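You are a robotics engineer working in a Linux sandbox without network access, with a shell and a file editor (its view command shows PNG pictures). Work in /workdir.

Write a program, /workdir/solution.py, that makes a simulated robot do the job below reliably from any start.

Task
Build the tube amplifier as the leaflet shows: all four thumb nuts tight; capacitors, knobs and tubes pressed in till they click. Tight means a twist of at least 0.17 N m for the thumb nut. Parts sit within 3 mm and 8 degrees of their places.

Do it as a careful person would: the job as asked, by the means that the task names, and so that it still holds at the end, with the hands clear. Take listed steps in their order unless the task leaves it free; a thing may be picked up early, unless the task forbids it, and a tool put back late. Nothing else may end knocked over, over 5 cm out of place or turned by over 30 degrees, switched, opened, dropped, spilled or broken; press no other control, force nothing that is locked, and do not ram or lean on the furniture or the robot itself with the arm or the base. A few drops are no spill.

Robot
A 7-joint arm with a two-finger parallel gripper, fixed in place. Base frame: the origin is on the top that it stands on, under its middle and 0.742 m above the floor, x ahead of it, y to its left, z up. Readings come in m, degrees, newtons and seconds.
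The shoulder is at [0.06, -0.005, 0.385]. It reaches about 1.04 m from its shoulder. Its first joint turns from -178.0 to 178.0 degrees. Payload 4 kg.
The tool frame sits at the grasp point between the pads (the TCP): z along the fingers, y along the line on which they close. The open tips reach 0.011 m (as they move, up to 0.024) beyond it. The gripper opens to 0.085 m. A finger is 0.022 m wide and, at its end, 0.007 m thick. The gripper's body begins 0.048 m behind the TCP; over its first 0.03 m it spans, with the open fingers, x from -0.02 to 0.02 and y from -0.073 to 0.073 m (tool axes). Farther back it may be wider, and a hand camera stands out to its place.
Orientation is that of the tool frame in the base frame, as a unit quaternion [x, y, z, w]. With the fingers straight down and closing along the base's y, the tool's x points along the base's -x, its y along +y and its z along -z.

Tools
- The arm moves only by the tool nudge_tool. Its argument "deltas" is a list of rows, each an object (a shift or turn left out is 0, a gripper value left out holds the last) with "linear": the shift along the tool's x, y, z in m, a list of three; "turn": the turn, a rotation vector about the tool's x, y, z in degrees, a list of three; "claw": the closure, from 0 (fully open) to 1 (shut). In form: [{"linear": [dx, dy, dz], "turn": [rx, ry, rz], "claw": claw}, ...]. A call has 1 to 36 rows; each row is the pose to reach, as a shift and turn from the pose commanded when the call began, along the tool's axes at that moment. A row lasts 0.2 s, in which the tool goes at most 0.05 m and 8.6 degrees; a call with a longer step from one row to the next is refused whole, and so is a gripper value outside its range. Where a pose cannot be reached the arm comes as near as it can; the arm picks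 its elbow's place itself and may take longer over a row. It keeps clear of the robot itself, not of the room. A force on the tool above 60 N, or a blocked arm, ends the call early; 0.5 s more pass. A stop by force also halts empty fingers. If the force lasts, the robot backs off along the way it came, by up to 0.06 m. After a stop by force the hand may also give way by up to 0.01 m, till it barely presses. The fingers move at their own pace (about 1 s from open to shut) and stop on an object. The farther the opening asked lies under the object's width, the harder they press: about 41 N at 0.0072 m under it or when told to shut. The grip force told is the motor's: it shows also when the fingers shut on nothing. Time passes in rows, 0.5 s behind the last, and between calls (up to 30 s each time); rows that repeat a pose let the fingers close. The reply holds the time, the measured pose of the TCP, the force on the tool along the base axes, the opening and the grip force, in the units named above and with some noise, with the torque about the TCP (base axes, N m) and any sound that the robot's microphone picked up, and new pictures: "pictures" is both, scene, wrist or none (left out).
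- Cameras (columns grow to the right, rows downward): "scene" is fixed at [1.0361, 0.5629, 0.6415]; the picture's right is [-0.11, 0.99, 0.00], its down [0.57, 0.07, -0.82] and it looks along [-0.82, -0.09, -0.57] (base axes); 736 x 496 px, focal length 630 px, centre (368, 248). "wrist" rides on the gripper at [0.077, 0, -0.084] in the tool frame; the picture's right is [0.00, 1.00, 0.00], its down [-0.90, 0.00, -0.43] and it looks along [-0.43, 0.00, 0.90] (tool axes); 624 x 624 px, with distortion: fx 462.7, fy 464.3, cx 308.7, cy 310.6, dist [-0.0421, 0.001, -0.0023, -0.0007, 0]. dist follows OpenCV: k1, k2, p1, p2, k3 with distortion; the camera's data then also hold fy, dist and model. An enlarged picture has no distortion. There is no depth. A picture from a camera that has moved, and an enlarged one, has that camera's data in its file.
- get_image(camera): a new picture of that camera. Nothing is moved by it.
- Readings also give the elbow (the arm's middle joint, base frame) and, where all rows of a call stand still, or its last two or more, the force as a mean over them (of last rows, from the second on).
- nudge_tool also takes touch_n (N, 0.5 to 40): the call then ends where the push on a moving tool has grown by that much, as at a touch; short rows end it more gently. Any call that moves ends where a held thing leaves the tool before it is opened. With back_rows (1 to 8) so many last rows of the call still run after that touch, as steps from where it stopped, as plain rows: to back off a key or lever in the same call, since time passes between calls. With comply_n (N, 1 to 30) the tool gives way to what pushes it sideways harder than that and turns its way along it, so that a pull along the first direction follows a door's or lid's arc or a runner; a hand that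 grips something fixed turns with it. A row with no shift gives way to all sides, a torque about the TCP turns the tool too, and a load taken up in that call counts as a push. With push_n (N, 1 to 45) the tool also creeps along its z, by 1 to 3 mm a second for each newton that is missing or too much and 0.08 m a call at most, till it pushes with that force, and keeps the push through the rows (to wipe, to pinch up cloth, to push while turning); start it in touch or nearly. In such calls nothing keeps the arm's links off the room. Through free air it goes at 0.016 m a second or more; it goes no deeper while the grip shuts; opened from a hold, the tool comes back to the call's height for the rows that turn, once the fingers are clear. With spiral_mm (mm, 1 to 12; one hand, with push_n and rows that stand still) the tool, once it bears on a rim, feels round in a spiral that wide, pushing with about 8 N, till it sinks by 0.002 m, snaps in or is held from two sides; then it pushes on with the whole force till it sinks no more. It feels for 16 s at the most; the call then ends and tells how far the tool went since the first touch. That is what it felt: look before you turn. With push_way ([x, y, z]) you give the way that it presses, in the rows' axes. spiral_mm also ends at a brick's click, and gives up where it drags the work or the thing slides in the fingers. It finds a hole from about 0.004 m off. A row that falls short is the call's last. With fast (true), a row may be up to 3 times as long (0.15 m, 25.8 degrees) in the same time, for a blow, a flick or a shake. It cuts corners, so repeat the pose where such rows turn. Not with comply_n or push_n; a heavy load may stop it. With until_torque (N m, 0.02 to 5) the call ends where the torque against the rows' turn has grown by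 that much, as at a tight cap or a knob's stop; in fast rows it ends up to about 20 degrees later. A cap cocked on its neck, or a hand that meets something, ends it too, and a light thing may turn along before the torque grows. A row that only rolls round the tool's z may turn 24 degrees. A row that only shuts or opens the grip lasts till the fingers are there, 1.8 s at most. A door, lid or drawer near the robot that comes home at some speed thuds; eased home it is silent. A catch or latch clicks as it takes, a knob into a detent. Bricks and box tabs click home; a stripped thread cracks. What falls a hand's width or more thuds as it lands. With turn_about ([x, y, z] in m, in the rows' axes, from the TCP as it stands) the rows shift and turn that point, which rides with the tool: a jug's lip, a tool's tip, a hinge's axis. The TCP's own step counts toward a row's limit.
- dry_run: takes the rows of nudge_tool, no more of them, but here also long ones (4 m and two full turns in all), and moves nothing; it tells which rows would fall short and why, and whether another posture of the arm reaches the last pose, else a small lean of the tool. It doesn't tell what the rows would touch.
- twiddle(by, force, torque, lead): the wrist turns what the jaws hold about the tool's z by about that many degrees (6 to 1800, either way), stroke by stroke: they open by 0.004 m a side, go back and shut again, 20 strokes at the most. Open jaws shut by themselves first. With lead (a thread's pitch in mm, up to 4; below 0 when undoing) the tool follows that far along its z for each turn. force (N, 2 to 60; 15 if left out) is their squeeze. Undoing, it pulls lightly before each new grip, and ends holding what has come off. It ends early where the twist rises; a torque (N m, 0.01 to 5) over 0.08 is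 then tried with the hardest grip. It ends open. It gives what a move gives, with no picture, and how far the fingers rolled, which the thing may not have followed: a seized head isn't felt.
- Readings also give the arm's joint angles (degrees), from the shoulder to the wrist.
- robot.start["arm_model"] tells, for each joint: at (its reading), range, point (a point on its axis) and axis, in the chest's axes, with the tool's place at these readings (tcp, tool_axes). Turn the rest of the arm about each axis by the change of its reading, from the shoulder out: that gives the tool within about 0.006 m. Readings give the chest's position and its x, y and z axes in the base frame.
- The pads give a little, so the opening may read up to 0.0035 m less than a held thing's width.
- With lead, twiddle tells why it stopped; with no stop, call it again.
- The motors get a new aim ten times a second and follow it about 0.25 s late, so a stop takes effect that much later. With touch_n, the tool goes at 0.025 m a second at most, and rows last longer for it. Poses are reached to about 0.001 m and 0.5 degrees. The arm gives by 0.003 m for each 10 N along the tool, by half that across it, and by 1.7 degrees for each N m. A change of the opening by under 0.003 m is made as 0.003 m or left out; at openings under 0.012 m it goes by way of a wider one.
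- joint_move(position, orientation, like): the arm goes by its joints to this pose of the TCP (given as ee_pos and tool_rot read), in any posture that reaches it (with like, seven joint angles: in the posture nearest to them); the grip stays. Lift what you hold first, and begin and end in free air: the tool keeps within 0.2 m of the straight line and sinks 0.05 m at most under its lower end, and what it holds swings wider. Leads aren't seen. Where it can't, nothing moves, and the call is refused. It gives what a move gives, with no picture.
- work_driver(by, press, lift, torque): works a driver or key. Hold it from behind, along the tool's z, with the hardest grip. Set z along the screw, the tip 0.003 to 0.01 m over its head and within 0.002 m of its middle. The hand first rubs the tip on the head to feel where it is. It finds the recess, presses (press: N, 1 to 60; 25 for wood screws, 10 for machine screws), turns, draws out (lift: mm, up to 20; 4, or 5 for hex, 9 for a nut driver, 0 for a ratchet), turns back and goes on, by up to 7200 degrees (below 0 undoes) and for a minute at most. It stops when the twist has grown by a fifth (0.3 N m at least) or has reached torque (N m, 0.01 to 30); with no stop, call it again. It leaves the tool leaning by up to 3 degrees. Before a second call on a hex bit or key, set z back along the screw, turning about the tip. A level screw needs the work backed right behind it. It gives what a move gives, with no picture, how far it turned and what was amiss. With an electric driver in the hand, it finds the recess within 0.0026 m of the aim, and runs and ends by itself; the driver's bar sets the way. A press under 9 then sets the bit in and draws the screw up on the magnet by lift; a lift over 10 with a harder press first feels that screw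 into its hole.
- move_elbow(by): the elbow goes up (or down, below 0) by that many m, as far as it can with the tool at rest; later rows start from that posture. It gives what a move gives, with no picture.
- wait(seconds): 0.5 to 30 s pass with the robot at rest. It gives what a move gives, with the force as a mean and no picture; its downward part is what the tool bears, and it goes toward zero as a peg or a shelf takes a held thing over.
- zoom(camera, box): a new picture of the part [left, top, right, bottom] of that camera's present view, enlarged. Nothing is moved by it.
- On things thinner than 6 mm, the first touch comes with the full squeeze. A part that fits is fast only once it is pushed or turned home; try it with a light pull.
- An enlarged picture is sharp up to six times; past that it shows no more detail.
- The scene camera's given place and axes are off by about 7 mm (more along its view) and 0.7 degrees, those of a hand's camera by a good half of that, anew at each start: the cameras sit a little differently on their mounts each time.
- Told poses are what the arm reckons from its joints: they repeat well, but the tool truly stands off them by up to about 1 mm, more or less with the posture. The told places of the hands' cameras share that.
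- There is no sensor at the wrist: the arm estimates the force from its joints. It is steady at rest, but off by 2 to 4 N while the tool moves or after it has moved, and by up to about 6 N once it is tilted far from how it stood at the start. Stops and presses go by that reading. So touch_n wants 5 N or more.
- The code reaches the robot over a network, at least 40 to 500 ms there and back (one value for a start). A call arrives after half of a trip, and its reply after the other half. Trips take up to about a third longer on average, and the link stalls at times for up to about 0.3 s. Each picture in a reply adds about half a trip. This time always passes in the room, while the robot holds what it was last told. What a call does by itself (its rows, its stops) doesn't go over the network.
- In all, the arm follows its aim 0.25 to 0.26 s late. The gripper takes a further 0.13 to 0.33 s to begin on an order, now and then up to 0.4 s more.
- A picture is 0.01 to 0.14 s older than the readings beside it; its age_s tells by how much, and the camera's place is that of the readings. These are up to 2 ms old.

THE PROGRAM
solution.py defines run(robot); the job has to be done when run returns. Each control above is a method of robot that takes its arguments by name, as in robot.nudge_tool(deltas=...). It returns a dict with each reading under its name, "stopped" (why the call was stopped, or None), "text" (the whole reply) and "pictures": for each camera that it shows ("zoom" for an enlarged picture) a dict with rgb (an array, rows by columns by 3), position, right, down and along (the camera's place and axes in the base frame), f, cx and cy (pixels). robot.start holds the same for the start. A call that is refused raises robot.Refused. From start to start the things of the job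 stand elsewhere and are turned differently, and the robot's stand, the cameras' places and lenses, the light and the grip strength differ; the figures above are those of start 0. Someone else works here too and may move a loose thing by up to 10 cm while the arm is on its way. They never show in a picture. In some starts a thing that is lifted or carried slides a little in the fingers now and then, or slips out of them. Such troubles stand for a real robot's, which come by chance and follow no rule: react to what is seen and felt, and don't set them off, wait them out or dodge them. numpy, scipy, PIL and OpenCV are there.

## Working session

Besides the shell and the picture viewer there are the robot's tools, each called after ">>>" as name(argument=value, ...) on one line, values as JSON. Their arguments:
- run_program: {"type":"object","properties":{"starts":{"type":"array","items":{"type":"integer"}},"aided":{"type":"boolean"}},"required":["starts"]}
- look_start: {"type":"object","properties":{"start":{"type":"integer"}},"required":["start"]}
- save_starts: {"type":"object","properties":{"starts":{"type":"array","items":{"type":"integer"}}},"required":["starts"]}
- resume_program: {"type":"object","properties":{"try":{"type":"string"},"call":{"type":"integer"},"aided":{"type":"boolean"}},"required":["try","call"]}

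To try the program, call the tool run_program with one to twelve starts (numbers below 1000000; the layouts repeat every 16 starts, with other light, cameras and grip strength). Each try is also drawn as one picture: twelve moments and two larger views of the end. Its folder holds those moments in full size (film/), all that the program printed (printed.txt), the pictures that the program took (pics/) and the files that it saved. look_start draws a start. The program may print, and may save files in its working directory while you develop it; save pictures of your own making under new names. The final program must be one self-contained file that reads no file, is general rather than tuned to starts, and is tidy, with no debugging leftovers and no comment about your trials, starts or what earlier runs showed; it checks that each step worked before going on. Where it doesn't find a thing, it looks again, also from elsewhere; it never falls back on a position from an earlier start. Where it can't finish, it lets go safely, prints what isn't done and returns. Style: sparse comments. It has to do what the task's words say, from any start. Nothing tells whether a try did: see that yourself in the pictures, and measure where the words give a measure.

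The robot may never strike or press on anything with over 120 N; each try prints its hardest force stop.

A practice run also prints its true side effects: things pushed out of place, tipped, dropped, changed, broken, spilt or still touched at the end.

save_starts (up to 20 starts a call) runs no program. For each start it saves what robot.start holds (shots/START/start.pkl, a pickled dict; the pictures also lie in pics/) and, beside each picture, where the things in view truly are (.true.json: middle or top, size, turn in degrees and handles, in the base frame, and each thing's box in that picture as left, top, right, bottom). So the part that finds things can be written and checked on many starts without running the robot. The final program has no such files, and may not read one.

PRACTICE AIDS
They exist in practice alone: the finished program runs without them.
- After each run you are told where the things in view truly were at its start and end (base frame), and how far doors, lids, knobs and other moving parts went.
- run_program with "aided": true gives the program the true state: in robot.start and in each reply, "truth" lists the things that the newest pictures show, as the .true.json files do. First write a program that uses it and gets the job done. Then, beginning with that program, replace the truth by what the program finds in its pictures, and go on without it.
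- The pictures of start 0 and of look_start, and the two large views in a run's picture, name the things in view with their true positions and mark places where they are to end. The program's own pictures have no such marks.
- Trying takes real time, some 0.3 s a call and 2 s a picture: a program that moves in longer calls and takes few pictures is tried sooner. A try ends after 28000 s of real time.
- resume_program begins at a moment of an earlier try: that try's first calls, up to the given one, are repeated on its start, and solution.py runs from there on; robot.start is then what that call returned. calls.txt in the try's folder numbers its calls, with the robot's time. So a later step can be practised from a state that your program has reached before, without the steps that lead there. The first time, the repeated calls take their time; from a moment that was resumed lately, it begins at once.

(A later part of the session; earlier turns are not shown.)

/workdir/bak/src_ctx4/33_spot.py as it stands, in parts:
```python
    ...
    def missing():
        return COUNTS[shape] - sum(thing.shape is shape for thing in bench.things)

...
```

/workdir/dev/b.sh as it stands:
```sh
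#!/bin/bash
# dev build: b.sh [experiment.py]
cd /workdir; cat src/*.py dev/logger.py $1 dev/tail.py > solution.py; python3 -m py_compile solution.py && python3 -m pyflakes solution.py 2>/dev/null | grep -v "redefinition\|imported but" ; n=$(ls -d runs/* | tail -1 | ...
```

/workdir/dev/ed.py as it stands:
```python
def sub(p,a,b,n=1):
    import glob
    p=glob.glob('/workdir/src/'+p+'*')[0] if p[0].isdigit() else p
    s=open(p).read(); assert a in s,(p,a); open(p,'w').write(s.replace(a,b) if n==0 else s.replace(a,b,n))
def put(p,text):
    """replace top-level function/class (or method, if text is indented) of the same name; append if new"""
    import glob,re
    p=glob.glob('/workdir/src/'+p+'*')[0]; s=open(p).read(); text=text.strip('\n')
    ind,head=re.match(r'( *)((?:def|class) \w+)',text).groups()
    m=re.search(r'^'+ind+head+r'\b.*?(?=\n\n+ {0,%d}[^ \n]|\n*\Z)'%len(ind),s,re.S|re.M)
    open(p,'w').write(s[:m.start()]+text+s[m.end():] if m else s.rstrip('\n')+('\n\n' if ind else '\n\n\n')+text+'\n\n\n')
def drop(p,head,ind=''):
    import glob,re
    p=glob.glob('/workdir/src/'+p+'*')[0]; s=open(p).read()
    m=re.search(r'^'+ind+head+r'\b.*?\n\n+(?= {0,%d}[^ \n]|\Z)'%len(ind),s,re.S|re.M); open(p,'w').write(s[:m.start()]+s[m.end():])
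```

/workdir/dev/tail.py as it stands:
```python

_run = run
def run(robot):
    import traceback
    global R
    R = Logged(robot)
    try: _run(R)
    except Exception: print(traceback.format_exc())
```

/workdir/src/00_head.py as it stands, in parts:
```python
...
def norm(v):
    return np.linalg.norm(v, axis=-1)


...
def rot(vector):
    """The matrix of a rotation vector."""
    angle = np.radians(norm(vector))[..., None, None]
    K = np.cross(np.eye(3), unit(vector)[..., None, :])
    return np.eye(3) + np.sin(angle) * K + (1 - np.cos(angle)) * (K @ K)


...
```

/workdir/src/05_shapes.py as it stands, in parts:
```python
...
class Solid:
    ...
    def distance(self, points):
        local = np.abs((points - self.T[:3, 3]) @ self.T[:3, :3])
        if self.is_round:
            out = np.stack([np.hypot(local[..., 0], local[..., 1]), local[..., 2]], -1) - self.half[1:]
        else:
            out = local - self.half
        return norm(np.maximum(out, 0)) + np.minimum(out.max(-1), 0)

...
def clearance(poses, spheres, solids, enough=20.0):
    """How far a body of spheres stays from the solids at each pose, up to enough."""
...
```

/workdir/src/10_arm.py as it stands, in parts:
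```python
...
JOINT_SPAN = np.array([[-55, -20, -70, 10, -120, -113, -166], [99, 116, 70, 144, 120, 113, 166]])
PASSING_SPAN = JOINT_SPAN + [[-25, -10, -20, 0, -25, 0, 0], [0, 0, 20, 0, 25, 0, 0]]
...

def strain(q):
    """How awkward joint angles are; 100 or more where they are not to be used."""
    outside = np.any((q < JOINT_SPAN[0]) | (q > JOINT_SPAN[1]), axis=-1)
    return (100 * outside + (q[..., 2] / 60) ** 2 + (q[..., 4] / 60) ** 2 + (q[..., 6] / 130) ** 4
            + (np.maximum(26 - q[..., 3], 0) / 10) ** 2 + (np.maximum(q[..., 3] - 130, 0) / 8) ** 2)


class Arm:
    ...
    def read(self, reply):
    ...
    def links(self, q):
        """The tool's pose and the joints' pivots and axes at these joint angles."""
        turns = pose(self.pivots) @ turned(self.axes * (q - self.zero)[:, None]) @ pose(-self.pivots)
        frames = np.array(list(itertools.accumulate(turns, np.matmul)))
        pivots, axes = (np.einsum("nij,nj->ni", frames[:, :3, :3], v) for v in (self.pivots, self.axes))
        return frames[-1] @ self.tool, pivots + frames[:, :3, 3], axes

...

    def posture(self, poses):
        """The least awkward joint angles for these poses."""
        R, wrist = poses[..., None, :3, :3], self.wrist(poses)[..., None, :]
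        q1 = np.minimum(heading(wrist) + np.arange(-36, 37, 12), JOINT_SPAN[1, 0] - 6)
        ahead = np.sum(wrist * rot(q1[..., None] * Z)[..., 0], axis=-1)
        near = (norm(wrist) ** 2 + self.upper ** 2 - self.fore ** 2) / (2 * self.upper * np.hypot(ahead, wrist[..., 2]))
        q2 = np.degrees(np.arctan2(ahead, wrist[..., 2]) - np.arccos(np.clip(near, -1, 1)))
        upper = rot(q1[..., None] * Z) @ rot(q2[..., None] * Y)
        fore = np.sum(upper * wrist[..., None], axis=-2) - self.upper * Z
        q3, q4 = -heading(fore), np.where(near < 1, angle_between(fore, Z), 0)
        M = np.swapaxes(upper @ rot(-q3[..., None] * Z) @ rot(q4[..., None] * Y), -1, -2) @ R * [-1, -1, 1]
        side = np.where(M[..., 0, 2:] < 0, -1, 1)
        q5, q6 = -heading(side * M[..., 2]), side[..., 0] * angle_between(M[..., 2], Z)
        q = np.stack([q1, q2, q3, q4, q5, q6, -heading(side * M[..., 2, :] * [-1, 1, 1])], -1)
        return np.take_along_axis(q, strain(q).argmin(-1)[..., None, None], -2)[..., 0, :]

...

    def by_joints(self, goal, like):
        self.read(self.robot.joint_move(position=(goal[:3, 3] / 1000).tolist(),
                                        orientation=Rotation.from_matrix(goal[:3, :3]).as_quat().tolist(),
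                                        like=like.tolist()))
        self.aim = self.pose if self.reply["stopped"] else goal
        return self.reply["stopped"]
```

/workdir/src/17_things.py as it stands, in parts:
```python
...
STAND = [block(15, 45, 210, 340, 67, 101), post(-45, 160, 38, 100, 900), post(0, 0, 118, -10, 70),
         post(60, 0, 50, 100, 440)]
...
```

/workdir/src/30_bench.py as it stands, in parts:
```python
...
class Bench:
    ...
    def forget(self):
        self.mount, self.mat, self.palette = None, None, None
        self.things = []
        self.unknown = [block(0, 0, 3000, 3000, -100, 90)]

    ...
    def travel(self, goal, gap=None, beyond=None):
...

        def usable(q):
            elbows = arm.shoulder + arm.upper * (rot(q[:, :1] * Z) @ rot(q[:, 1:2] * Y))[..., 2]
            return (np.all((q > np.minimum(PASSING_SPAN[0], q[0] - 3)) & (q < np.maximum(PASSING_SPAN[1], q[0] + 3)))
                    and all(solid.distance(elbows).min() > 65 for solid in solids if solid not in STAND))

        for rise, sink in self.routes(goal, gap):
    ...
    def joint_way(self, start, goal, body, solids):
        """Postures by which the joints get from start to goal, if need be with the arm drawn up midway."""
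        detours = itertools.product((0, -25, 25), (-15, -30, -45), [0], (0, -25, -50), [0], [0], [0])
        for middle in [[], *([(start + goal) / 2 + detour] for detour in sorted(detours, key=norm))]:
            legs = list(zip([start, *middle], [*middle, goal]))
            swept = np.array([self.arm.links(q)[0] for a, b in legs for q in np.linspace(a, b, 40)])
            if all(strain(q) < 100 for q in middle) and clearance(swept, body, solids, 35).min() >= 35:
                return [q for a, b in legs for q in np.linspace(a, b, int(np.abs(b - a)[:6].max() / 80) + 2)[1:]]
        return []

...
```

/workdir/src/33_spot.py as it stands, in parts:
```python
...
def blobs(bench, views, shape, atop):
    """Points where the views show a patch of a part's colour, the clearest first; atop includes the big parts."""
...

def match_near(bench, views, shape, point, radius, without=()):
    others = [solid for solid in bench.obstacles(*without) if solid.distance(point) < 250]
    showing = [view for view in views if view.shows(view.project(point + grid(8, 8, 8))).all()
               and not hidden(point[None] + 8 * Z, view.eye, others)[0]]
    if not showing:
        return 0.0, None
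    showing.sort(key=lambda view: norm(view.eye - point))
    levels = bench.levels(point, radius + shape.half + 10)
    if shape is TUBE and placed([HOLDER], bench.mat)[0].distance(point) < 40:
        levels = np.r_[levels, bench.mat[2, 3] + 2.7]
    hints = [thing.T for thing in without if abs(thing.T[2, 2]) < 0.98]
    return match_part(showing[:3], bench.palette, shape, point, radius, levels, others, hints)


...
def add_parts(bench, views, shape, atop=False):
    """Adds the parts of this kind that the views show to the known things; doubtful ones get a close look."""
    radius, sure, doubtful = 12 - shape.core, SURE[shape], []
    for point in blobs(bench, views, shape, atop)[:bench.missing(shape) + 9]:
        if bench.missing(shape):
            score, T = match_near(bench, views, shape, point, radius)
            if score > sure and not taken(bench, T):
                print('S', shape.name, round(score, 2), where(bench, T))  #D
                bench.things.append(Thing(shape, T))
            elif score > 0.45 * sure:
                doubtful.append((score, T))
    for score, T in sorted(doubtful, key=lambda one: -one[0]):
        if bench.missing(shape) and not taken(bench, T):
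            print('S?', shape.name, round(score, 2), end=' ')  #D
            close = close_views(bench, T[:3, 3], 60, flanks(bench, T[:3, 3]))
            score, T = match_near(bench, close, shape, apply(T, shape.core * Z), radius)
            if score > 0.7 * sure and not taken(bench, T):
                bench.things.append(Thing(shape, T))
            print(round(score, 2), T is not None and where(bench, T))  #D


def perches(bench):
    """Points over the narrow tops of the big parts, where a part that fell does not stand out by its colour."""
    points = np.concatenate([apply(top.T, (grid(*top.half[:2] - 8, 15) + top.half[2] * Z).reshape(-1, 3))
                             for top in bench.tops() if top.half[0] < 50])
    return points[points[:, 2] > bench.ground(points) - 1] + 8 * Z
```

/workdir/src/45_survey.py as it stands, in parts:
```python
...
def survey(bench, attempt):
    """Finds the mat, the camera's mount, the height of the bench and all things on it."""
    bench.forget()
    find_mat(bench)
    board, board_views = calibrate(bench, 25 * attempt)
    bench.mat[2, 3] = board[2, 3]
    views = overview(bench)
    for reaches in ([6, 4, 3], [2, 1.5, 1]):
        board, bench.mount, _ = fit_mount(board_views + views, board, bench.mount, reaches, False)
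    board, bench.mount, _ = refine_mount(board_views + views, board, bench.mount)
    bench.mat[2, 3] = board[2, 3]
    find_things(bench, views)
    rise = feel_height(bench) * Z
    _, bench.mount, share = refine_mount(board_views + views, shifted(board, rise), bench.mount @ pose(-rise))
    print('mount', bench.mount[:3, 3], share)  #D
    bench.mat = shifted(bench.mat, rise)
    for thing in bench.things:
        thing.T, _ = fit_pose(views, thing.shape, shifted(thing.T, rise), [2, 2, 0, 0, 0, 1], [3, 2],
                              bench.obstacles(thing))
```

```bash
cd /workdir; export OMP_NUM_THREADS=1; cat > dev/e.py <<'EOF'
exec(open('dev/ed.py').read())
sub('33','''    for point in blobs(bench, views, shape, atop)[:bench.missing(shape) + 9]:''','''    for point in blobs(bench, views, shape, atop)[:bench.missing(shape) + 9] + list(perches(bench)) * atop:''')
s=open('src/33_spot.py').read(); i=s.index('def perches'); p=s[i:]; s=s[:i].replace('def match_near',p+'def match_near'); open('src/33_spot.py','w').write(s)
sub('10','''def strain(q):
    """How awkward joint angles are; 100 or more where they are not to be used."""
    outside = np.any((q < JOINT_SPAN[0]) | (q > JOINT_SPAN[1]), axis=-1)
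''','''def mast_room(q):
    """How much room the elbow has beside the head of the mast on the robot's own stand."""
    turn, lean = np.radians(q[..., 0]), np.radians(q[..., 1])
    upper = np.stack([np.sin(lean) * np.cos(turn), np.sin(lean) * np.sin(turn), np.cos(lean)], -1)
    return norm(420 * upper - [-50, 180, 450]) - 120


def strain(q):
    """How awkward joint angles are; 100 or more where they are not to be used."""
    outside = np.any((q < JOINT_SPAN[0]) | (q > JOINT_SPAN[1]), axis=-1) | (mast_room(q) < 5)
''')
sub('30','''        def usable(q):
            elbows = arm.shoulder + arm.upper * (rot(q[:, :1] * Z) @ rot(q[:, 1:2] * Y))[..., 2]
            return (np.all((q > np.minimum(PASSING_SPAN[0], q[0] - 3)) & (q < np.maximum(PASSING_SPAN[1], q[0] + 3)))
                    and all(solid.distance(elbows).min() > 65 for solid in solids if solid not in STAND))
''','''        def usable(q):
            low, high = np.minimum(PASSING_SPAN[0], q[0] - 3), np.maximum(PASSING_SPAN[1], q[0] + 3)
            return np.all((q > low) & (q < high)) and arm.keeps_clear(q, solids)
''')
sub('30','''            swept = np.array([self.arm.links(q)[0] for a, b in legs for q in np.linspace(a, b, 40)])
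            if all(strain(q) < 100 for q in middle) and clearance(swept, body, solids, 35).min() >= 35:
''','''            postures = np.concatenate([np.linspace(a, b, 40) for a, b in legs])
            swept = np.array([self.arm.links(q)[0] for q in postures])
            if (all(strain(q) < 100 for q in middle) and self.arm.keeps_clear(postures, solids)
                    and clearance(swept, body, solids, 35).min() >= 35):
''')
sub('10','''    def posture(self, poses):''','''    def keeps_clear(self, postures, solids):
        """Whether elbow and forearm keep off the solids and the mast, or at least get no nearer than at first."""
        pivots = np.array([self.links(q)[1] for q in postures])
        forearm, radii = np.linspace(pivots[:, 3], pivots[:, 5], 7, axis=1), np.array([85] * 5 + [65, 45])
        room = np.min([(solid.distance(forearm) - radii).min(1) for solid in solids if solid not in STAND], axis=0)
        return all(gaps.min() > min(gaps[0], 0) - 2 for gaps in (room, mast_room(postures)))

    def posture(self, poses):''')
sub('10','''    def by_joints(self, goal, like):''','''    def leave_mast(self):
        if mast_room(self.joints) < 15:
            q = self.joints - [25, 0, 0, 0, 0, 0, 0]
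            with contextlib.suppress(self.robot.Refused):
                self.by_joints(self.links(q)[0], q)

    def by_joints(self, goal, like):''')
sub('45','''    bench.forget()
''','''    bench.forget()
    bench.arm.leave_mast()
''')
EOF
python3 dev/e.py; cat dev/kin.py | sed -n 8,80p
```

```text
Fake.wait=lambda s,**k:s.r
def note(name,**k):
    if name=='noway': LOG.append(f"NOWAY {B.arm.joints.round()} -> {B.arm.posture(k['beyond']).round()} z {B.arm.aim[2,3]:.0f} {k['goal'][2,3]:.0f}"); pickle.dump((B.mat,[(t.shape.name,t.T) for t in B.things],B.held and B.things.index(B.held),B.grip,B.arm.joints,B.arm.aim,B.arm.gap,k,J),open(f'dev/noway{seed}.pkl','wb'))
R.note=staticmethod(note)
class V0: pass
def picture(s,*a,**k):
    v=V0(); v.tool=s.arm.pose; v.blinds=[]; return v
Bench.picture=picture
E.search_pose=lambda views,shape,T,*a:(T,1.); E.sight_studs=lambda b:b.look(apply(b.things[0].T,50*Z),270,without=b.built()); E.sight_plinth=lambda b:0
E.spot_slab=lambda b,t,views,h:bool(views); E.top_evidence=lambda *a:1; E.seek=lambda *a:LOG.append('NOVIEW')
def match_near(b,views,sh,p,r,w):
    T=w[0].T
    if 25<angle_between(T[:3,2],Z)<35 and w[0].rest is not None: T=pose(np.r_[T[:2,3],b.ground(T[:3,3])+sh.half])
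    return float(bool(views)),T
E.match_near=match_near
def slide(b,goal,slack): b.arm.follow(b.arm.line(b.arm.aim,goal))
E.slide_on=slide; E.sink=lambda arm,*a:arm.follow(arm.line(arm.aim,shifted(arm.aim,-4*Z)))
def press(b,t): hover(b,t,apply(t.T,(t.shape.half+24)*Z),0); b.arm.clicked=True
E.press_home=press; E.screw_down=lambda b,t:hover(b,t,apply(t.T,23*Z),33)
_take=E.take; _n=Fake.nudge_tool
def tk(b,t,m):
    b.robot.w=m.width
    if m.cost>9 or m.gap>m.width+11 and t.shape in COUNTS: LOG.append(f'HARD {t.shape.name[-4:]} c{m.cost:.0f} p{m.pitch} s{m.gap-m.width-10:.0f}')
    _take(b,t,m)
def nudge(s,deltas,**k):
    r=_n(s,deltas,**k)
    if len(deltas)==1 and deltas[0].get('claw')==1: r['finger_gap']=s.w/1000
    return r
E.take=tk; Fake.nudge_tool=nudge
def parts(n):
    r=Fake(n); M=inverse(true_frame(r)); out=[]
    for t in r.start['truth']:
        if t['name'] in KIND:
            c=1000*np.array(t['centre']); k=[T2 for s,t2,ns,T2 in res if int(s)%16==n and norm((T2[:3,3]-c)[:2])<6 and t['tilt']]
            out.append((KIND[t['name']],apply(M,c),t['tilt'],(M@k[0])[:3,:3] if k else None))
    return M@true_pose(r.start,'plinth'),out
for seed in range(int(sys.argv[1]),int(sys.argv[2])):
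    rng=np.random.default_rng(seed); I,J=(seed,seed) if seed<16 else rng.integers(0,16,2); del LOG[:]; t0=time.time()
    r=Fake(J); B=b=Bench(r); b.mat=M=true_frame(r); b.unknown=[]; P,ps=parts(I)
    if P[0,0]<0: P=P@turned(180*Z)
    b.things=[Thing(PLINTH,M@P),Thing(BOARD,M@pose([-260,60,0])),Thing(PLATE,M@pose([270,5,0]))]
    ps+=[(KNOB,np.array([x,-200,0]),0,'free') for x in (0,70)]
    for sh,c,tilt,Rm in ps:
        for k in range(300):
            move=isinstance(Rm,str) or seed>=16 and tilt in (0,90,92) and not(sh is TUBE and tilt==0) and not (sh is SPACER and c[1]>-80) and k<200
            Rr=rot(rng.uniform(0,360)*Z)@rot(tilt*Y) if move or Rm is None else Rm
            T=M@pose(c+move*rng.normal(0,20,3),Rr)
            if move: T[2,3]=b.ground(T[:3,3])+sh.depth(T[:3,2])
            if clearance(T[None],as_spheres(sh.skin),b.obstacles())[0]>-1.6-k/100 or not move and Rm is not None: break
        b.things.append(Thing(sh,T))
    jobs=[(s,p) for s in STEPS for p in s.spots]
    try: build(b,jobs)
    except Exception: LOG.append('TROUBLE '+traceback.format_exc())
    txt='\n'.join(LOG); keep=[l for l in LOG if l.startswith(('NOWAY','HARD','NOVIEW')) or ': ' in l]
    print(seed,(int(I),int(J)),'left',len(jobs),[where(b,t.T) for t in b.loose(jobs[0][0].shape)] if jobs else '','puts',txt.count('  put '),'push',txt.count('PUSH'),'jm',txt.count('JOINTS'),'aside',[int(float(l.split()[-2])) for l in LOG if l.startswith('  mark')],min(float(l.split()[-1]) for l in LOG if l.startswith('  mark')),f'{time.time()-t0:.0f}s',' | '.join(dict.fromkeys(keep))[:700]); sys.stdout.flush()
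```

```bash
cd /workdir; export OMP_NUM_THREADS=1; (python3 dev/kin.py 0 8; python3 dev/kin.py 16 22) > /tmp/a 2>&1 & (python3 dev/kin.py 8 16; python3 dev/kin.py 22 28) > /tmp/b 2>&1; wait; cat /tmp/a /tmp/b | cut -c1-520
```

```text
Still running in the background as job /tmp/bash_jobs.1000/da0e2e876f60 (pid 8685).
```

```bash
cat /tmp/a /tmp/b | cut -c1-520
```

```text
0 (0, 0) left 0 puts 6 push 1 jm 5 aside [0, 0, 0, 0, 0, 0, 0, 0, 0, 0, 0, 0, 0, 0, 0] 0.5 109s HARD itor c9 p30 s0
1 (1, 1) left 0 puts 3 push 1 jm 1 aside [0, 0, 0, 0, 0, 0, 0, 0, 0, 0, 0, 0, 0, 0, 0] 0.5 53s HARD itor c10 p30 s0
2 (2, 2) left 0 puts 3 push 0 jm 1 aside [0, 0, 0, 0, 0, 0, 0, 0, 0, 0, 0, 0, 0, 0, 0] 0.5 47s 
3 (3, 3) left 0 puts 4 push 0 jm 1 aside [0, 0, 0, 0, 0, 0, 0, 0, 0, 0, 0, 0, 0, 0, 0] 0.46 36s HARD itor c9 p35 s0 | HARD acer c11 p-45 s0
4 (4, 4) left 0 puts 4 push 0 jm 4 aside [0, 0, 0, 0, 0, 0, 0, 0, 0, 0, 0, 0, 0, 0, 0] 0.5 50s 
5 (5, 5) left 0 puts 3 push 0 jm 3 aside [0, 0, 0, 0, 0, 0, 0, 0, 0, 0, 0, 0, 0, 12, 0] 0.44 35s HARD itor c10 p-75 s0
6 (6, 6) left 0 puts 5 push 0 jm 4 aside [0, 0, 0, 0, 0, 0, 0, 0, 0, 0, 0, 0, 0, 0, 0] 0.5 51s HARD knob c11 p30 s-0
7 (7, 7) left 0 puts 4 push 0 jm 2 aside [0, 0, 0, 0, 0, 0, 0, 0, 0, 0, 0, 0, 0, 0, 0] 0.5 48s HARD itor c10 p30 s0 | HARD itor c10 p-75 s0
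16 (8, 9) left 1 ['[356.1 281. 4.6] t92 h139.3'] puts 4 push 0 jm 6 aside [0, 0, 0, 0, 0, 0, 0, 0, 0, 0, 0, 0, 0, 0] 0.5 119s tube: the hand does not get at the tube
17 (11, 13) left 0 puts 5 push 3 jm 4 aside [0, 0, 0, 0, 0, 0, 0, 0, 0, 0, 0, 0, 0, 0, 0] 0.5 197s HARD itor c6 p90 s50 | HARD itor c11 p-75 s0
18 (14, 6) left 0 puts 3 push 1 jm 1 aside [0, 0, 0, 0, 0, 0, 0, 0, 0, 0, 0, 0, 0, 0, 0] 0.5 91s 
19 (9, 6) left 0 puts 3 push 0 jm 4 aside [0, 0, 0, 0, 0, 0, 0, 0, 0, 0, 0, 0, 0, 0, 0] 0.5 51s HARD acer c8 p120 s35 | HARD acer c9 p30 s0
20 (14, 4) left 0 puts 3 push 0 jm 2 aside [0, 0, 0, 0, 0, 0, 0, 0, 0, 0, 0, 0, 0, 0, 0] 0.5 45s 
21 (4, 12) left 0 puts 5 push 0 jm 2 aside [0, 0, 0, 0, 0, 0, 0, 0, 0, 0, 0, 0, 0, 0, 0] 0.5 46s HARD itor c9 p30 s0 | HARD itor c11 p-75 s0 | HARD tube c6 p-120 s50
8 (8, 8) left 0 puts 4 push 0 jm 1 aside [0, 0, 0, 0, 0, 0, 0, 0, 0, 0, 0, 0, 0, 0, 0] 0.5 41s HARD tube c9 p90 s0
9 (9, 9) left 0 puts 5 push 0 jm 7 aside [0, 0, 0, 0, 0, 0, 0, 0, 0, 0, 0, 0, 0, 0, 0] 0.48 50s HARD acer c10 p30 s0
10 (10, 10) left 0 puts 4 push 0 jm 3 aside [0, 0, 0, 0, 0, 0, 0, 0, 0, 0, 0, 0, 0, 12, 0] 0.44 47s HARD acer c11 p-45 s0
11 (11, 11) left 0 puts 7 push 2 jm 4 aside [0, 0, 0, 0, 0, 0, 0, 0, 0, 0, 0, 0, 0, 0, 0] 0.5 134s HARD itor c10 p55 s0 | HARD tube c10 p135 s0
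12 (12, 12) left 0 puts 5 push 0 jm 2 aside [0, 0, 0, 0, 0, 0, 0, 0, 0, 0, 0, 0, 0, 0, 0] 0.5 43s HARD itor c9 p35 s0
13 (13, 13) left 0 puts 3 push 6 jm 2 aside [0, 0, 0, 0, 0, 0, 0, 0, 0, 0, 0, 0, 0, 0, 0] 0.5 253s HARD tube c11 p135 s0
14 (14, 14) left 0 puts 3 push 0 jm 3 aside [0, 0, 0, 0, 0, 0, 0, 0, 0, 0, 0, 0, 0, 0, 0] 0.5 43s 
15 (15, 15) left 0 puts 5 push 0 jm 1 aside [0, 0, 0, 0, 0, 0, 0, 0, 0, 0, 0, 0, 0, 0, 0] 0.5 52s 
22 (12, 5) left 0 puts 7 push 1 jm 5 aside [0, 0, 0, 0, 0, 0, 0, 0, 0, 0, 0, 0, 0, 0, 0] 0.5 85s HARD itor c10 p-75 s0
23 (0, 11) left 0 puts 5 push 0 jm 5 aside [0, 0, 0, 0, 0, 0, 0, 0, 0, 0, 0, 0, 0, 0, 0] 0.5 50s NOWAY [63. 80. -16. 39. 20. 33. -92.] -> [42. 74. -0. 49. -0. 70. -0.] z 44 67 | tube: there is no free way
24 (6, 5) left 0 puts 5 push 0 jm 2 aside [0, 0, 0, 0, 0, 0, 0, 0, 0, 0, 0, 0, 0, 0, 0] 0.5 44s 
25 (8, 2) left 0 puts 4 push 0 jm 3 aside [0, 0, 0, 0, 0, 0, 0, 0, 0, 0, 0, 0, 0, 0, 0] 0.5 50s HARD itor c9 p-60 s0 | HARD nut c6 p20 s10 | HARD tube c8 p55 s50
26 (13, 7) left 0 puts 4 push 0 jm 1 aside [0, 0, 0, 0, 0, 0, 0, 0, 0, 0, 0, 0, 0, 0, 0] 0.5 52s NOWAY [20. 81. -23. 38. 10. 41. -18.] -> [-3. 58. -0. 95. 0. 10. -0.] z 45 70 | tube: there is no free way
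27 (0, 11) left 0 puts 6 push 0 jm 7 aside [0, 0, 0, 0, 0, 0, 0, 0, 0, 0, 0, 0, 0, 0, 0] 0.5 60s 
```

```bash
cd /workdir; export OMP_NUM_THREADS=1; python3 dev/surv.py '027_start7[46]' 2>&1 | cut -c1-250 & python3 dev/surv.py '027_start8[39]' 2>&1 | cut -c1-250; wait; dev/b.sh
```

```text
027_start83 [0.8 0.9] 0.07 [0.7, 0.6, 0.9] itor:0/46,1/48 x0 nut:0/78,1/75,2/75,3/69 x53 knob:0/75,1/78,2/75 x42 tube:1/60,2/45,3/57 x40 acer:0/52,1/69,3/63,4/76 x50
027_start89 [0.1 -0.9] -0.08 [0.4, 0.4, 1.5] itor:0/49,1/52 x0 nut:0/78,1/76,2/76,3/76 x35 knob:0/67,1/73,2/76 x0 tube:1/60,2/55,3/60 x27 acer:0/42,1/81,2/81,3/81 x47
027_start74 [-0.6 -1.4] -0.01 [1.4, 1.6, 1.4] itor:0/59,1/57 x0 nut:0/76,1/78,2/71,3/70 x35 knob:0/71,1/70,2/77 x34 tube:1/56,2/44,3/52 x29 acer:0/49,1/65,2/72,3/77 x23
027_start76 [-0.1 0.1] 0.03 [1.0, 0.4, 0.1] itor:0/64,1/62 x0 nut:0/69,1/75,2/74,3/69 x40 knob:0/72,1/78,2/60 x41 tube:2/47,3/48,4/50 x24 acer:4/64,7/74,8/78,9/74 x54
```

>>> run_program(starts=[96,107,109,97,103,104,98,106])

```text
start 96: the program ran to its end; ended at 2067 s after 809 calls; force stops 0; side effects: none; picture: runs/030_start96/film.png
truly, at the start (base frame, m): amplifier plinth middle [0.159, 0.549, 0.044], turned 42.0 degrees; circuit board middle [-0.081, 0.426, 0.03], turned 42.0 degrees; cover plate middle [0.349, 0.741, 0.026], turned 42.0 degrees; brass spacer middle [-0.046, 0.276, 0.021], turned 42.0 degrees; brass spacer middle [-0.009, 0.31, 0.021], turned 42.0 degrees; brass spacer middle [0.197, 0.308, 0.012], turned -108.0 degrees; brass spacer middle [0.153, 0.226, 0.012], turned -61.0 degrees; capacitor middle [-0.002, 0.593, 0.016], turned -54.0 degrees; capacitor middle [0.048, 0.623, 0.016], turned -66.0 degrees; thumb nut middle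 [0.405, 0.51, 0.004], turned -61.0 degrees; thumb nut middle [0.495, 0.616, 0.004], turned -53.0 degrees; thumb nut middle [0.521, 0.667, 0.01], turned 87.0 degrees; thumb nut middle [0.514, 0.544, 0.004], turned 43.0 degrees; amplifier tube middle [0.151, 0.698, 0.021], turned -103.0 degrees; amplifier tube middle [0.215, 0.857, 0.016], turned 74.0 degrees; control knob middle [0.32, 0.528, 0.016], turned 32.0 degrees
truly, at the end (base frame, m): amplifier plinth middle [0.159, 0.549, 0.044], turned 42.0 degrees; circuit board middle [0.159, 0.55, 0.061], turned 42.0 degrees; cover plate middle [0.159, 0.55, 0.087], turned 42.0 degrees; brass spacer middle [0.256, 0.574, 0.055], turned 73.0 degrees; brass spacer middle [0.194, 0.642, 0.055], turned 79.0 degrees; brass spacer middle [0.125, 0.456, 0.055], turned -29.0 degrees; thumb nut middle [0.193, 0.642, 0.078], turned -43.0 degrees; thumb nut middle [0.125, 0.456, 0.078], turned -80.0 degrees; thumb nut middle [0.255, 0.574, 0.078], turned 140.0 degrees; thumb nut middle [0.063, 0.524, 0.078], turned 85.0 degrees; amplifier tube middle [0.189, 0.599, 0.099], turned 10.0 degrees; amplifier tube middle [0.108, 0.525, 0.099], turned 110.0 degrees; control knob middle [0.15, 0.493, 0.082], turned 27.0 degrees; control knob middle [0.217, 0.554, 0.082], turned 128.0 degrees; control knob middle [0.184, 0.523, 0.082], turned 40.0 degrees; project board middle [0.152, 0.557, 0.009], turned 42.0 degrees

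start 107: the program ran to its end; ended at 2175 s after 840 calls; force stops 0; side effects: none; picture: runs/030_start107/film.png
truly, at the start (base frame, m): amplifier plinth middle [0.262, 0.495, 0.04], turned 32.0 degrees; circuit board middle [0.004, 0.419, 0.026], turned 32.0 degrees; cover plate middle [0.484, 0.649, 0.021], turned 32.0 degrees; brass spacer middle [0.011, 0.264, 0.017], turned 32.0 degrees; brass spacer middle [0.053, 0.29, 0.017], turned 32.0 degrees; brass spacer middle [0.173, 0.349, 0.017], turned -163.0 degrees; brass spacer middle [0.335, 0.226, 0.008], turned -87.0 degrees; capacitor middle [0.152, 0.391, 0.012], turned -82.0 degrees; capacitor middle [0.153, 0.546, 0.012], turned 61.0 degrees; thumb nut middle [0.515, 0.373, 0.0], turned 152.0 degrees; thumb nut middle [0.721, 0.584, 0.0], turned -166.0 degrees; thumb nut middle [0.645, 0.573, 0.009], turned -58.0 degrees; thumb nut middle [0.595, 0.48, 0.0], turned 136.0 degrees; amplifier tube middle [0.297, 0.673, 0.016], turned 66.0 degrees; amplifier tube middle [0.35, 0.812, 0.007], turned -23.0 degrees; control knob middle [0.214, 0.314, 0.011], turned 84.0 degrees
truly, at the end (base frame, m): amplifier plinth middle [0.263, 0.495, 0.04], turned 31.0 degrees; circuit board middle [0.264, 0.495, 0.057], turned 31.0 degrees; cover plate middle [0.263, 0.496, 0.083], turned 31.0 degrees; brass spacer middle [0.362, 0.501, 0.05], turned 26.0 degrees; brass spacer middle [0.314, 0.581, 0.05], turned -7.0 degrees; thumb nut middle [0.164, 0.488, 0.073], turned 149.0 degrees; thumb nut middle [0.212, 0.41, 0.073], turned -138.0 degrees; thumb nut middle [0.362, 0.502, 0.073], turned -42.0 degrees; thumb nut middle [0.314, 0.58, 0.073], turned 123.0 degrees; amplifier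 tube middle [0.302, 0.537, 0.095], turned 6.0 degrees; amplifier tube middle [0.209, 0.48, 0.095], turned -35.0 degrees; control knob middle [0.321, 0.488, 0.077], turned 46.0 degrees; control knob middle [0.283, 0.464, 0.077], turned -133.0 degrees; control knob middle [0.244, 0.441, 0.077], turned -164.0 degrees; project board middle [0.257, 0.504, 0.005], turned 32.0 degrees; amplifier leaflet middle [0.118, 0.729, 0.126], turned 32.0 degrees

start 109: the program ran to its end; ended at 2207 s after 807 calls; force stops 0; side effects: none; picture: runs/030_start109/film.png
truly, at the start (base frame, m): amplifier plinth middle [0.412, 0.417, 0.039], turned 13.0 degrees; circuit board middle [0.143, 0.427, 0.025], turned 13.0 degrees; cover plate middle [0.672, 0.493, 0.021], turned 13.0 degrees; brass spacer middle [0.101, 0.278, 0.016], turned 13.0 degrees; brass spacer middle [0.149, 0.29, 0.016], turned 13.0 degrees; brass spacer middle [0.338, 0.21, 0.007], turned 68.0 degrees; brass spacer middle [0.464, 0.175, 0.007], turned -60.0 degrees; capacitor middle [0.478, 0.557, 0.011], turned 41.0 degrees; capacitor middle [0.254, 0.538, 0.011], turned -69.0 degrees; thumb nut middle [0.631, 0.299, -0.001], turned -152.0 degrees; thumb nut middle [0.639, 0.357, 0.008], turned 147.0 degrees; thumb nut middle [0.731, 0.192, -0.001], turned 6.0 degrees; thumb nut middle [0.715, 0.326, 0.005], turned -59.0 degrees; amplifier tube middle [0.423, 0.533, 0.016], turned 151.0 degrees; amplifier tube middle [0.616, 0.758, 0.007], turned 101.0 degrees; control knob middle [0.552, 0.224, 0.002], turned -130.0 degrees
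truly, at the end (base frame, m): amplifier plinth middle [0.413, 0.417, 0.039], turned 13.0 degrees; circuit board middle [0.413, 0.418, 0.056], turned 13.0 degrees; cover plate middle [0.413, 0.418, 0.082], turned 13.0 degrees; brass spacer middle [0.509, 0.392, 0.05], turned -15.0 degrees; brass spacer middle [0.488, 0.482, 0.05], turned -28.0 degrees; thumb nut middle [0.509, 0.392, 0.073], turned 173.0 degrees; thumb nut middle [0.317, 0.443, 0.073], turned 119.0 degrees; thumb nut middle [0.488, 0.482, 0.073], turned 33.0 degrees; thumb nut middle [0.337, 0.353, 0.073], turned 52.0 degrees; amplifier tube middle [0.463, 0.446, 0.094], turned -56.0 degrees; amplifier tube middle [0.356, 0.421, 0.094], turned 158.0 degrees; control knob middle [0.421, 0.383, 0.077], turned -47.0 degrees; control knob middle [0.377, 0.373, 0.077], turned 87.0 degrees; control knob middle [0.465, 0.393, 0.077], turned 12.0 degrees; project board middle [0.41, 0.427, 0.004], turned 13.0 degrees; amplifier leaflet middle [0.35, 0.685, 0.126], turned 13.0 degrees

start 97: the program ran to its end; ended at 2077 s after 725 calls; force stops 0; side effects: none; picture: runs/030_start97/film.png
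truly, at the start (base frame, m): amplifier plinth middle [0.504, 0.316, 0.037], turned 0.0 degrees; circuit board middle [0.243, 0.384, 0.023], turned 0.0 degrees; cover plate middle [0.774, 0.332, 0.019], turned 0.0 degrees; brass spacer middle [0.169, 0.248, 0.014], turned 0.0 degrees; brass spacer middle [0.219, 0.249, 0.014], turned 0.0 degrees; brass spacer middle [0.308, 0.149, 0.005], turned -154.0 degrees; brass spacer middle [0.649, 0.088, 0.005], turned 176.0 degrees; capacitor middle [0.391, 0.427, 0.009], turned -88.0 degrees; capacitor middle [0.607, 0.429, 0.009], turned 60.0 degrees; thumb nut middle [0.676, 0.157, 0.002], turned -149.0 degrees; thumb nut middle [0.908, 0.153, -0.003], turned -113.0 degrees; thumb nut middle [0.75, -0.001, -0.003], turned -178.0 degrees; thumb nut middle [0.744, 0.095, -0.003], turned 22.0 degrees; amplifier tube middle [0.546, 0.463, 0.014], turned -156.0 degrees; amplifier tube middle [0.758, 0.442, 0.038], turned 0.0 degrees; control knob middle [0.434, 0.17, 0.009], turned 149.0 degrees
truly, at the end (base frame, m): amplifier plinth middle [0.504, 0.316, 0.037], turned 0.0 degrees; circuit board middle [0.505, 0.316, 0.054], turned 0.0 degrees; cover plate middle [0.504, 0.316, 0.08], turned 0.0 degrees; brass spacer middle [0.592, 0.269, 0.048], turned -37.0 degrees; brass spacer middle [0.592, 0.362, 0.048], turned -42.0 degrees; brass spacer middle [0.417, 0.27, 0.048], turned 152.0 degrees; thumb nut middle [0.592, 0.27, 0.071], turned 91.0 degrees; thumb nut middle [0.416, 0.269, 0.071], turned -156.0 degrees; thumb nut middle [0.592, 0.362, 0.071], turned -28.0 degrees; thumb nut middle [0.416, 0.361, 0.071], turned 56.0 degrees; amplifier tube middle [0.45, 0.332, 0.092], turned 111.0 degrees; amplifier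 tube middle [0.56, 0.333, 0.092], turned -3.0 degrees; control knob middle [0.505, 0.28, 0.075], turned -147.0 degrees; control knob middle [0.55, 0.281, 0.075], turned 171.0 degrees; control knob middle [0.46, 0.28, 0.075], turned -74.0 degrees; project board middle [0.504, 0.326, 0.002], turned 0.0 degrees

start 103: the program ran to its end; ended at 2319 s after 760 calls; force stops 0; side effects: none; picture: runs/030_start103/film.png
truly, at the start (base frame, m): amplifier plinth middle [0.447, 0.222, 0.041], turned -12.0 degrees; circuit board middle [0.206, 0.344, 0.027], turned -12.0 degrees; cover plate middle [0.714, 0.182, 0.023], turned -12.0 degrees; brass spacer middle [0.134, 0.119, 0.009], turned -154.0 degrees; brass spacer middle [0.154, 0.217, 0.018], turned -12.0 degrees; brass spacer middle [0.242, 0.038, 0.009], turned 125.0 degrees; brass spacer middle [0.463, 0.074, 0.018], turned -1.0 degrees; capacitor middle [0.415, 0.359, 0.013], turned 158.0 degrees; capacitor middle [0.366, 0.354, 0.013], turned 133.0 degrees; thumb nut middle [0.616, 0.055, 0.01], turned -178.0 degrees; thumb nut middle [0.612, -0.006, 0.001], turned -16.0 degrees; thumb nut middle [0.761, 0.046, 0.01], turned 80.0 degrees; thumb nut middle [0.715, -0.004, 0.001], turned 61.0 degrees; amplifier tube middle [0.607, 0.292, 0.017], turned 153.0 degrees; amplifier tube middle [0.828, 0.402, 0.008], turned 32.0 degrees; control knob middle [0.398, 0.007, 0.004], turned 8.0 degrees
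truly, at the end (base frame, m): amplifier plinth middle [0.447, 0.222, 0.041], turned -12.0 degrees; circuit board middle [0.448, 0.223, 0.058], turned -12.0 degrees; cover plate middle [0.448, 0.223, 0.084], turned -12.0 degrees; brass spacer middle [0.352, 0.196, 0.052], turned -70.0 degrees; brass spacer middle [0.543, 0.249, 0.051], turned -40.0 degrees; brass spacer middle [0.524, 0.16, 0.051], turned 131.0 degrees; thumb nut middle [0.542, 0.249, 0.074], turned -166.0 degrees; thumb nut middle [0.524, 0.159, 0.074], turned -6.0 degrees; thumb nut middle [0.37, 0.285, 0.075], turned -131.0 degrees; thumb nut middle [0.351, 0.195, 0.075], turned 151.0 degrees; amplifier tube middle [0.505, 0.227, 0.096], turned 38.0 degrees; amplifier tube middle [0.397, 0.25, 0.096], turned -103.0 degrees; control knob middle [0.485, 0.178, 0.079], turned -16.0 degrees; control knob middle [0.44, 0.188, 0.079], turned -125.0 degrees; control knob middle [0.396, 0.197, 0.079], turned -67.0 degrees; project board middle [0.449, 0.232, 0.006], turned -12.0 degrees

start 104: the program ran to its end; ended at 2134 s after 815 calls; force stops 0; side effects: none; picture: runs/030_start104/film.png
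truly, at the start (base frame, m): amplifier plinth middle [0.452, 0.296, 0.045], turned 2.0 degrees; circuit board middle [0.19, 0.357, 0.031], turned 2.0 degrees; cover plate middle [0.721, 0.321, 0.027], turned 2.0 degrees; brass spacer middle [0.119, 0.219, 0.022], turned 2.0 degrees; brass spacer middle [0.169, 0.221, 0.022], turned 2.0 degrees; brass spacer middle [0.286, 0.134, 0.013], turned 38.0 degrees; brass spacer middle [0.415, 0.084, 0.013], turned -23.0 degrees; capacitor middle [0.313, 0.403, 0.017], turned -129.0 degrees; capacitor middle [0.477, 0.427, 0.019], turned 2.0 degrees; thumb nut middle [0.613, 0.166, 0.014], turned 86.0 degrees; thumb nut middle [0.681, 0.136, 0.005], turned -155.0 degrees; thumb nut middle [0.664, 0.069, 0.005], turned -126.0 degrees; thumb nut middle [0.792, 0.182, 0.014], turned -71.0 degrees; amplifier tube middle [0.534, 0.434, 0.022], turned -75.0 degrees; amplifier tube middle [0.786, 0.566, 0.013], turned 39.0 degrees; control knob middle [0.434, 0.17, 0.017], turned 107.0 degrees
truly, at the end (base frame, m): amplifier plinth middle [0.453, 0.294, 0.045], turned 1.0 degrees; circuit board middle [0.453, 0.294, 0.062], turned 1.0 degrees; cover plate middle [0.453, 0.294, 0.088], turned 1.0 degrees; brass spacer middle [0.541, 0.248, 0.056], turned -36.0 degrees; brass spacer middle [0.54, 0.341, 0.056], turned 49.0 degrees; thumb nut middle [0.54, 0.341, 0.079], turned 91.0 degrees; thumb nut middle [0.541, 0.249, 0.079], turned 166.0 degrees; thumb nut middle [0.364, 0.339, 0.078], turned -136.0 degrees; thumb nut middle [0.365, 0.247, 0.079], turned -65.0 degrees; amplifier tube middle [0.508, 0.311, 0.1], turned 0.0 degrees; amplifier tube middle [0.398, 0.309, 0.1], turned -53.0 degrees; control knob middle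 [0.499, 0.259, 0.083], turned 63.0 degrees; control knob middle [0.454, 0.258, 0.083], turned 161.0 degrees; control knob middle [0.409, 0.257, 0.083], turned -117.0 degrees; project board middle [0.452, 0.306, 0.01], turned 2.0 degrees; amplifier leaflet middle [0.442, 0.571, 0.132], turned 2.0 degrees

start 98: the program ran to its end; ended at 2202 s after 810 calls; force stops 0; side effects: none; picture: runs/030_start98/film.png
truly, at the start (base frame, m): amplifier plinth middle [0.475, 0.267, 0.042], turned -3.0 degrees; circuit board middle [0.219, 0.35, 0.028], turned -3.0 degrees; cover plate middle [0.746, 0.268, 0.023], turned -3.0 degrees; brass spacer middle [0.182, 0.138, 0.019], turned -100.0 degrees; brass spacer middle [0.188, 0.216, 0.019], turned -3.0 degrees; brass spacer middle [0.332, 0.011, 0.01], turned 92.0 degrees; brass spacer middle [0.433, 0.051, 0.01], turned -161.0 degrees; capacitor middle [0.399, 0.425, 0.014], turned -16.0 degrees; capacitor middle [0.348, 0.42, 0.014], turned -132.0 degrees; thumb nut middle [0.646, 0.168, 0.011], turned -3.0 degrees; thumb nut middle [0.697, 0.088, 0.002], turned 77.0 degrees; thumb nut middle [0.79, 0.107, 0.011], turned 60.0 degrees; thumb nut middle [0.712, 0.137, 0.011], turned -54.0 degrees; amplifier tube middle [0.49, 0.397, 0.018], turned -84.0 degrees; amplifier tube middle [0.736, 0.379, 0.042], turned -3.0 degrees; control knob middle [0.386, 0.158, 0.013], turned 107.0 degrees
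truly, at the end (base frame, m): amplifier plinth middle [0.476, 0.267, 0.042], turned -3.0 degrees; circuit board middle [0.476, 0.267, 0.059], turned -3.0 degrees; cover plate middle [0.475, 0.267, 0.085], turned -3.0 degrees; brass spacer middle [0.561, 0.215, 0.052], turned -33.0 degrees; thumb nut middle [0.39, 0.317, 0.075], turned -15.0 degrees; thumb nut middle [0.566, 0.308, 0.075], turned -32.0 degrees; thumb nut middle [0.561, 0.216, 0.075], turned -100.0 degrees; thumb nut middle [0.385, 0.226, 0.075], turned -31.0 degrees; amplifier tube middle [0.422, 0.286, 0.097], turned 88.0 degrees; amplifier tube middle [0.532, 0.28, 0.097], turned -1.0 degrees; control knob middle [0.519, 0.228, 0.079], turned 44.0 degrees; control knob middle [0.429, 0.233, 0.079], turned -161.0 degrees; control knob middle [0.474, 0.231, 0.079], turned 112.0 degrees; project board middle [0.476, 0.277, 0.007], turned -3.0 degrees; amplifier leaflet middle [0.489, 0.541, 0.128], turned -3.0 degrees

start 106: the program ran to its end; ended at 2330 s after 848 calls; force stops 0; side effects: none; picture: runs/030_start106/film.png
truly, at the start (base frame, m): amplifier plinth middle [0.23, 0.526, 0.037], turned 32.0 degrees; circuit board middle [-0.028, 0.449, 0.023], turned 32.0 degrees; cover plate middle [0.452, 0.681, 0.018], turned 32.0 degrees; brass spacer middle [-0.02, 0.294, 0.014], turned 32.0 degrees; brass spacer middle [0.069, 0.233, -0.003], turned 31.0 degrees; brass spacer middle [0.358, 0.34, 0.005], turned 131.0 degrees; brass spacer middle [0.124, 0.237, 0.005], turned 109.0 degrees; capacitor middle [0.126, 0.578, 0.009], turned 5.0 degrees; capacitor middle [0.074, 0.565, 0.009], turned -111.0 degrees; thumb nut middle [0.463, 0.487, 0.003],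 turned 44.0 degrees; thumb nut middle [0.474, 0.571, 0.006], turned 32.0 degrees; thumb nut middle [0.512, 0.514, 0.002], turned -41.0 degrees; thumb nut middle [0.556, 0.57, 0.006], turned 20.0 degrees; amplifier tube middle [0.228, 0.695, 0.013], turned -44.0 degrees; amplifier tube middle [0.381, 0.767, 0.038], turned 32.0 degrees; control knob middle [0.351, 0.39, -0.001], turned -28.0 degrees
truly, at the end (base frame, m): amplifier plinth middle [0.23, 0.526, 0.037], turned 32.0 degrees; circuit board middle [0.231, 0.527, 0.054], turned 32.0 degrees; cover plate middle [0.23, 0.526, 0.08], turned 32.0 degrees; brass spacer middle [0.282, 0.612, 0.047], turned 50.0 degrees; brass spacer middle [0.179, 0.441, 0.047], turned 0.0 degrees; brass spacer middle [0.329, 0.533, 0.047], turned 118.0 degrees; thumb nut middle [0.329, 0.533, 0.07], turned -148.0 degrees; thumb nut middle [0.131, 0.519, 0.07], turned -17.0 degrees; thumb nut middle [0.281, 0.611, 0.07], turned 80.0 degrees; thumb nut middle [0.179, 0.441, 0.07], turned -32.0 degrees; amplifier tube middle [0.175, 0.512, 0.092], turned 137.0 degrees; amplifier tube middle [0.269, 0.569, 0.092], turned 33.0 degrees; control knob middle [0.249, 0.496, 0.075], turned 23.0 degrees; control knob middle [0.288, 0.52, 0.075], turned -106.0 degrees; control knob middle [0.211, 0.473, 0.075], turned -177.0 degrees; project board middle [0.225, 0.535, 0.002], turned 32.0 degrees
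```

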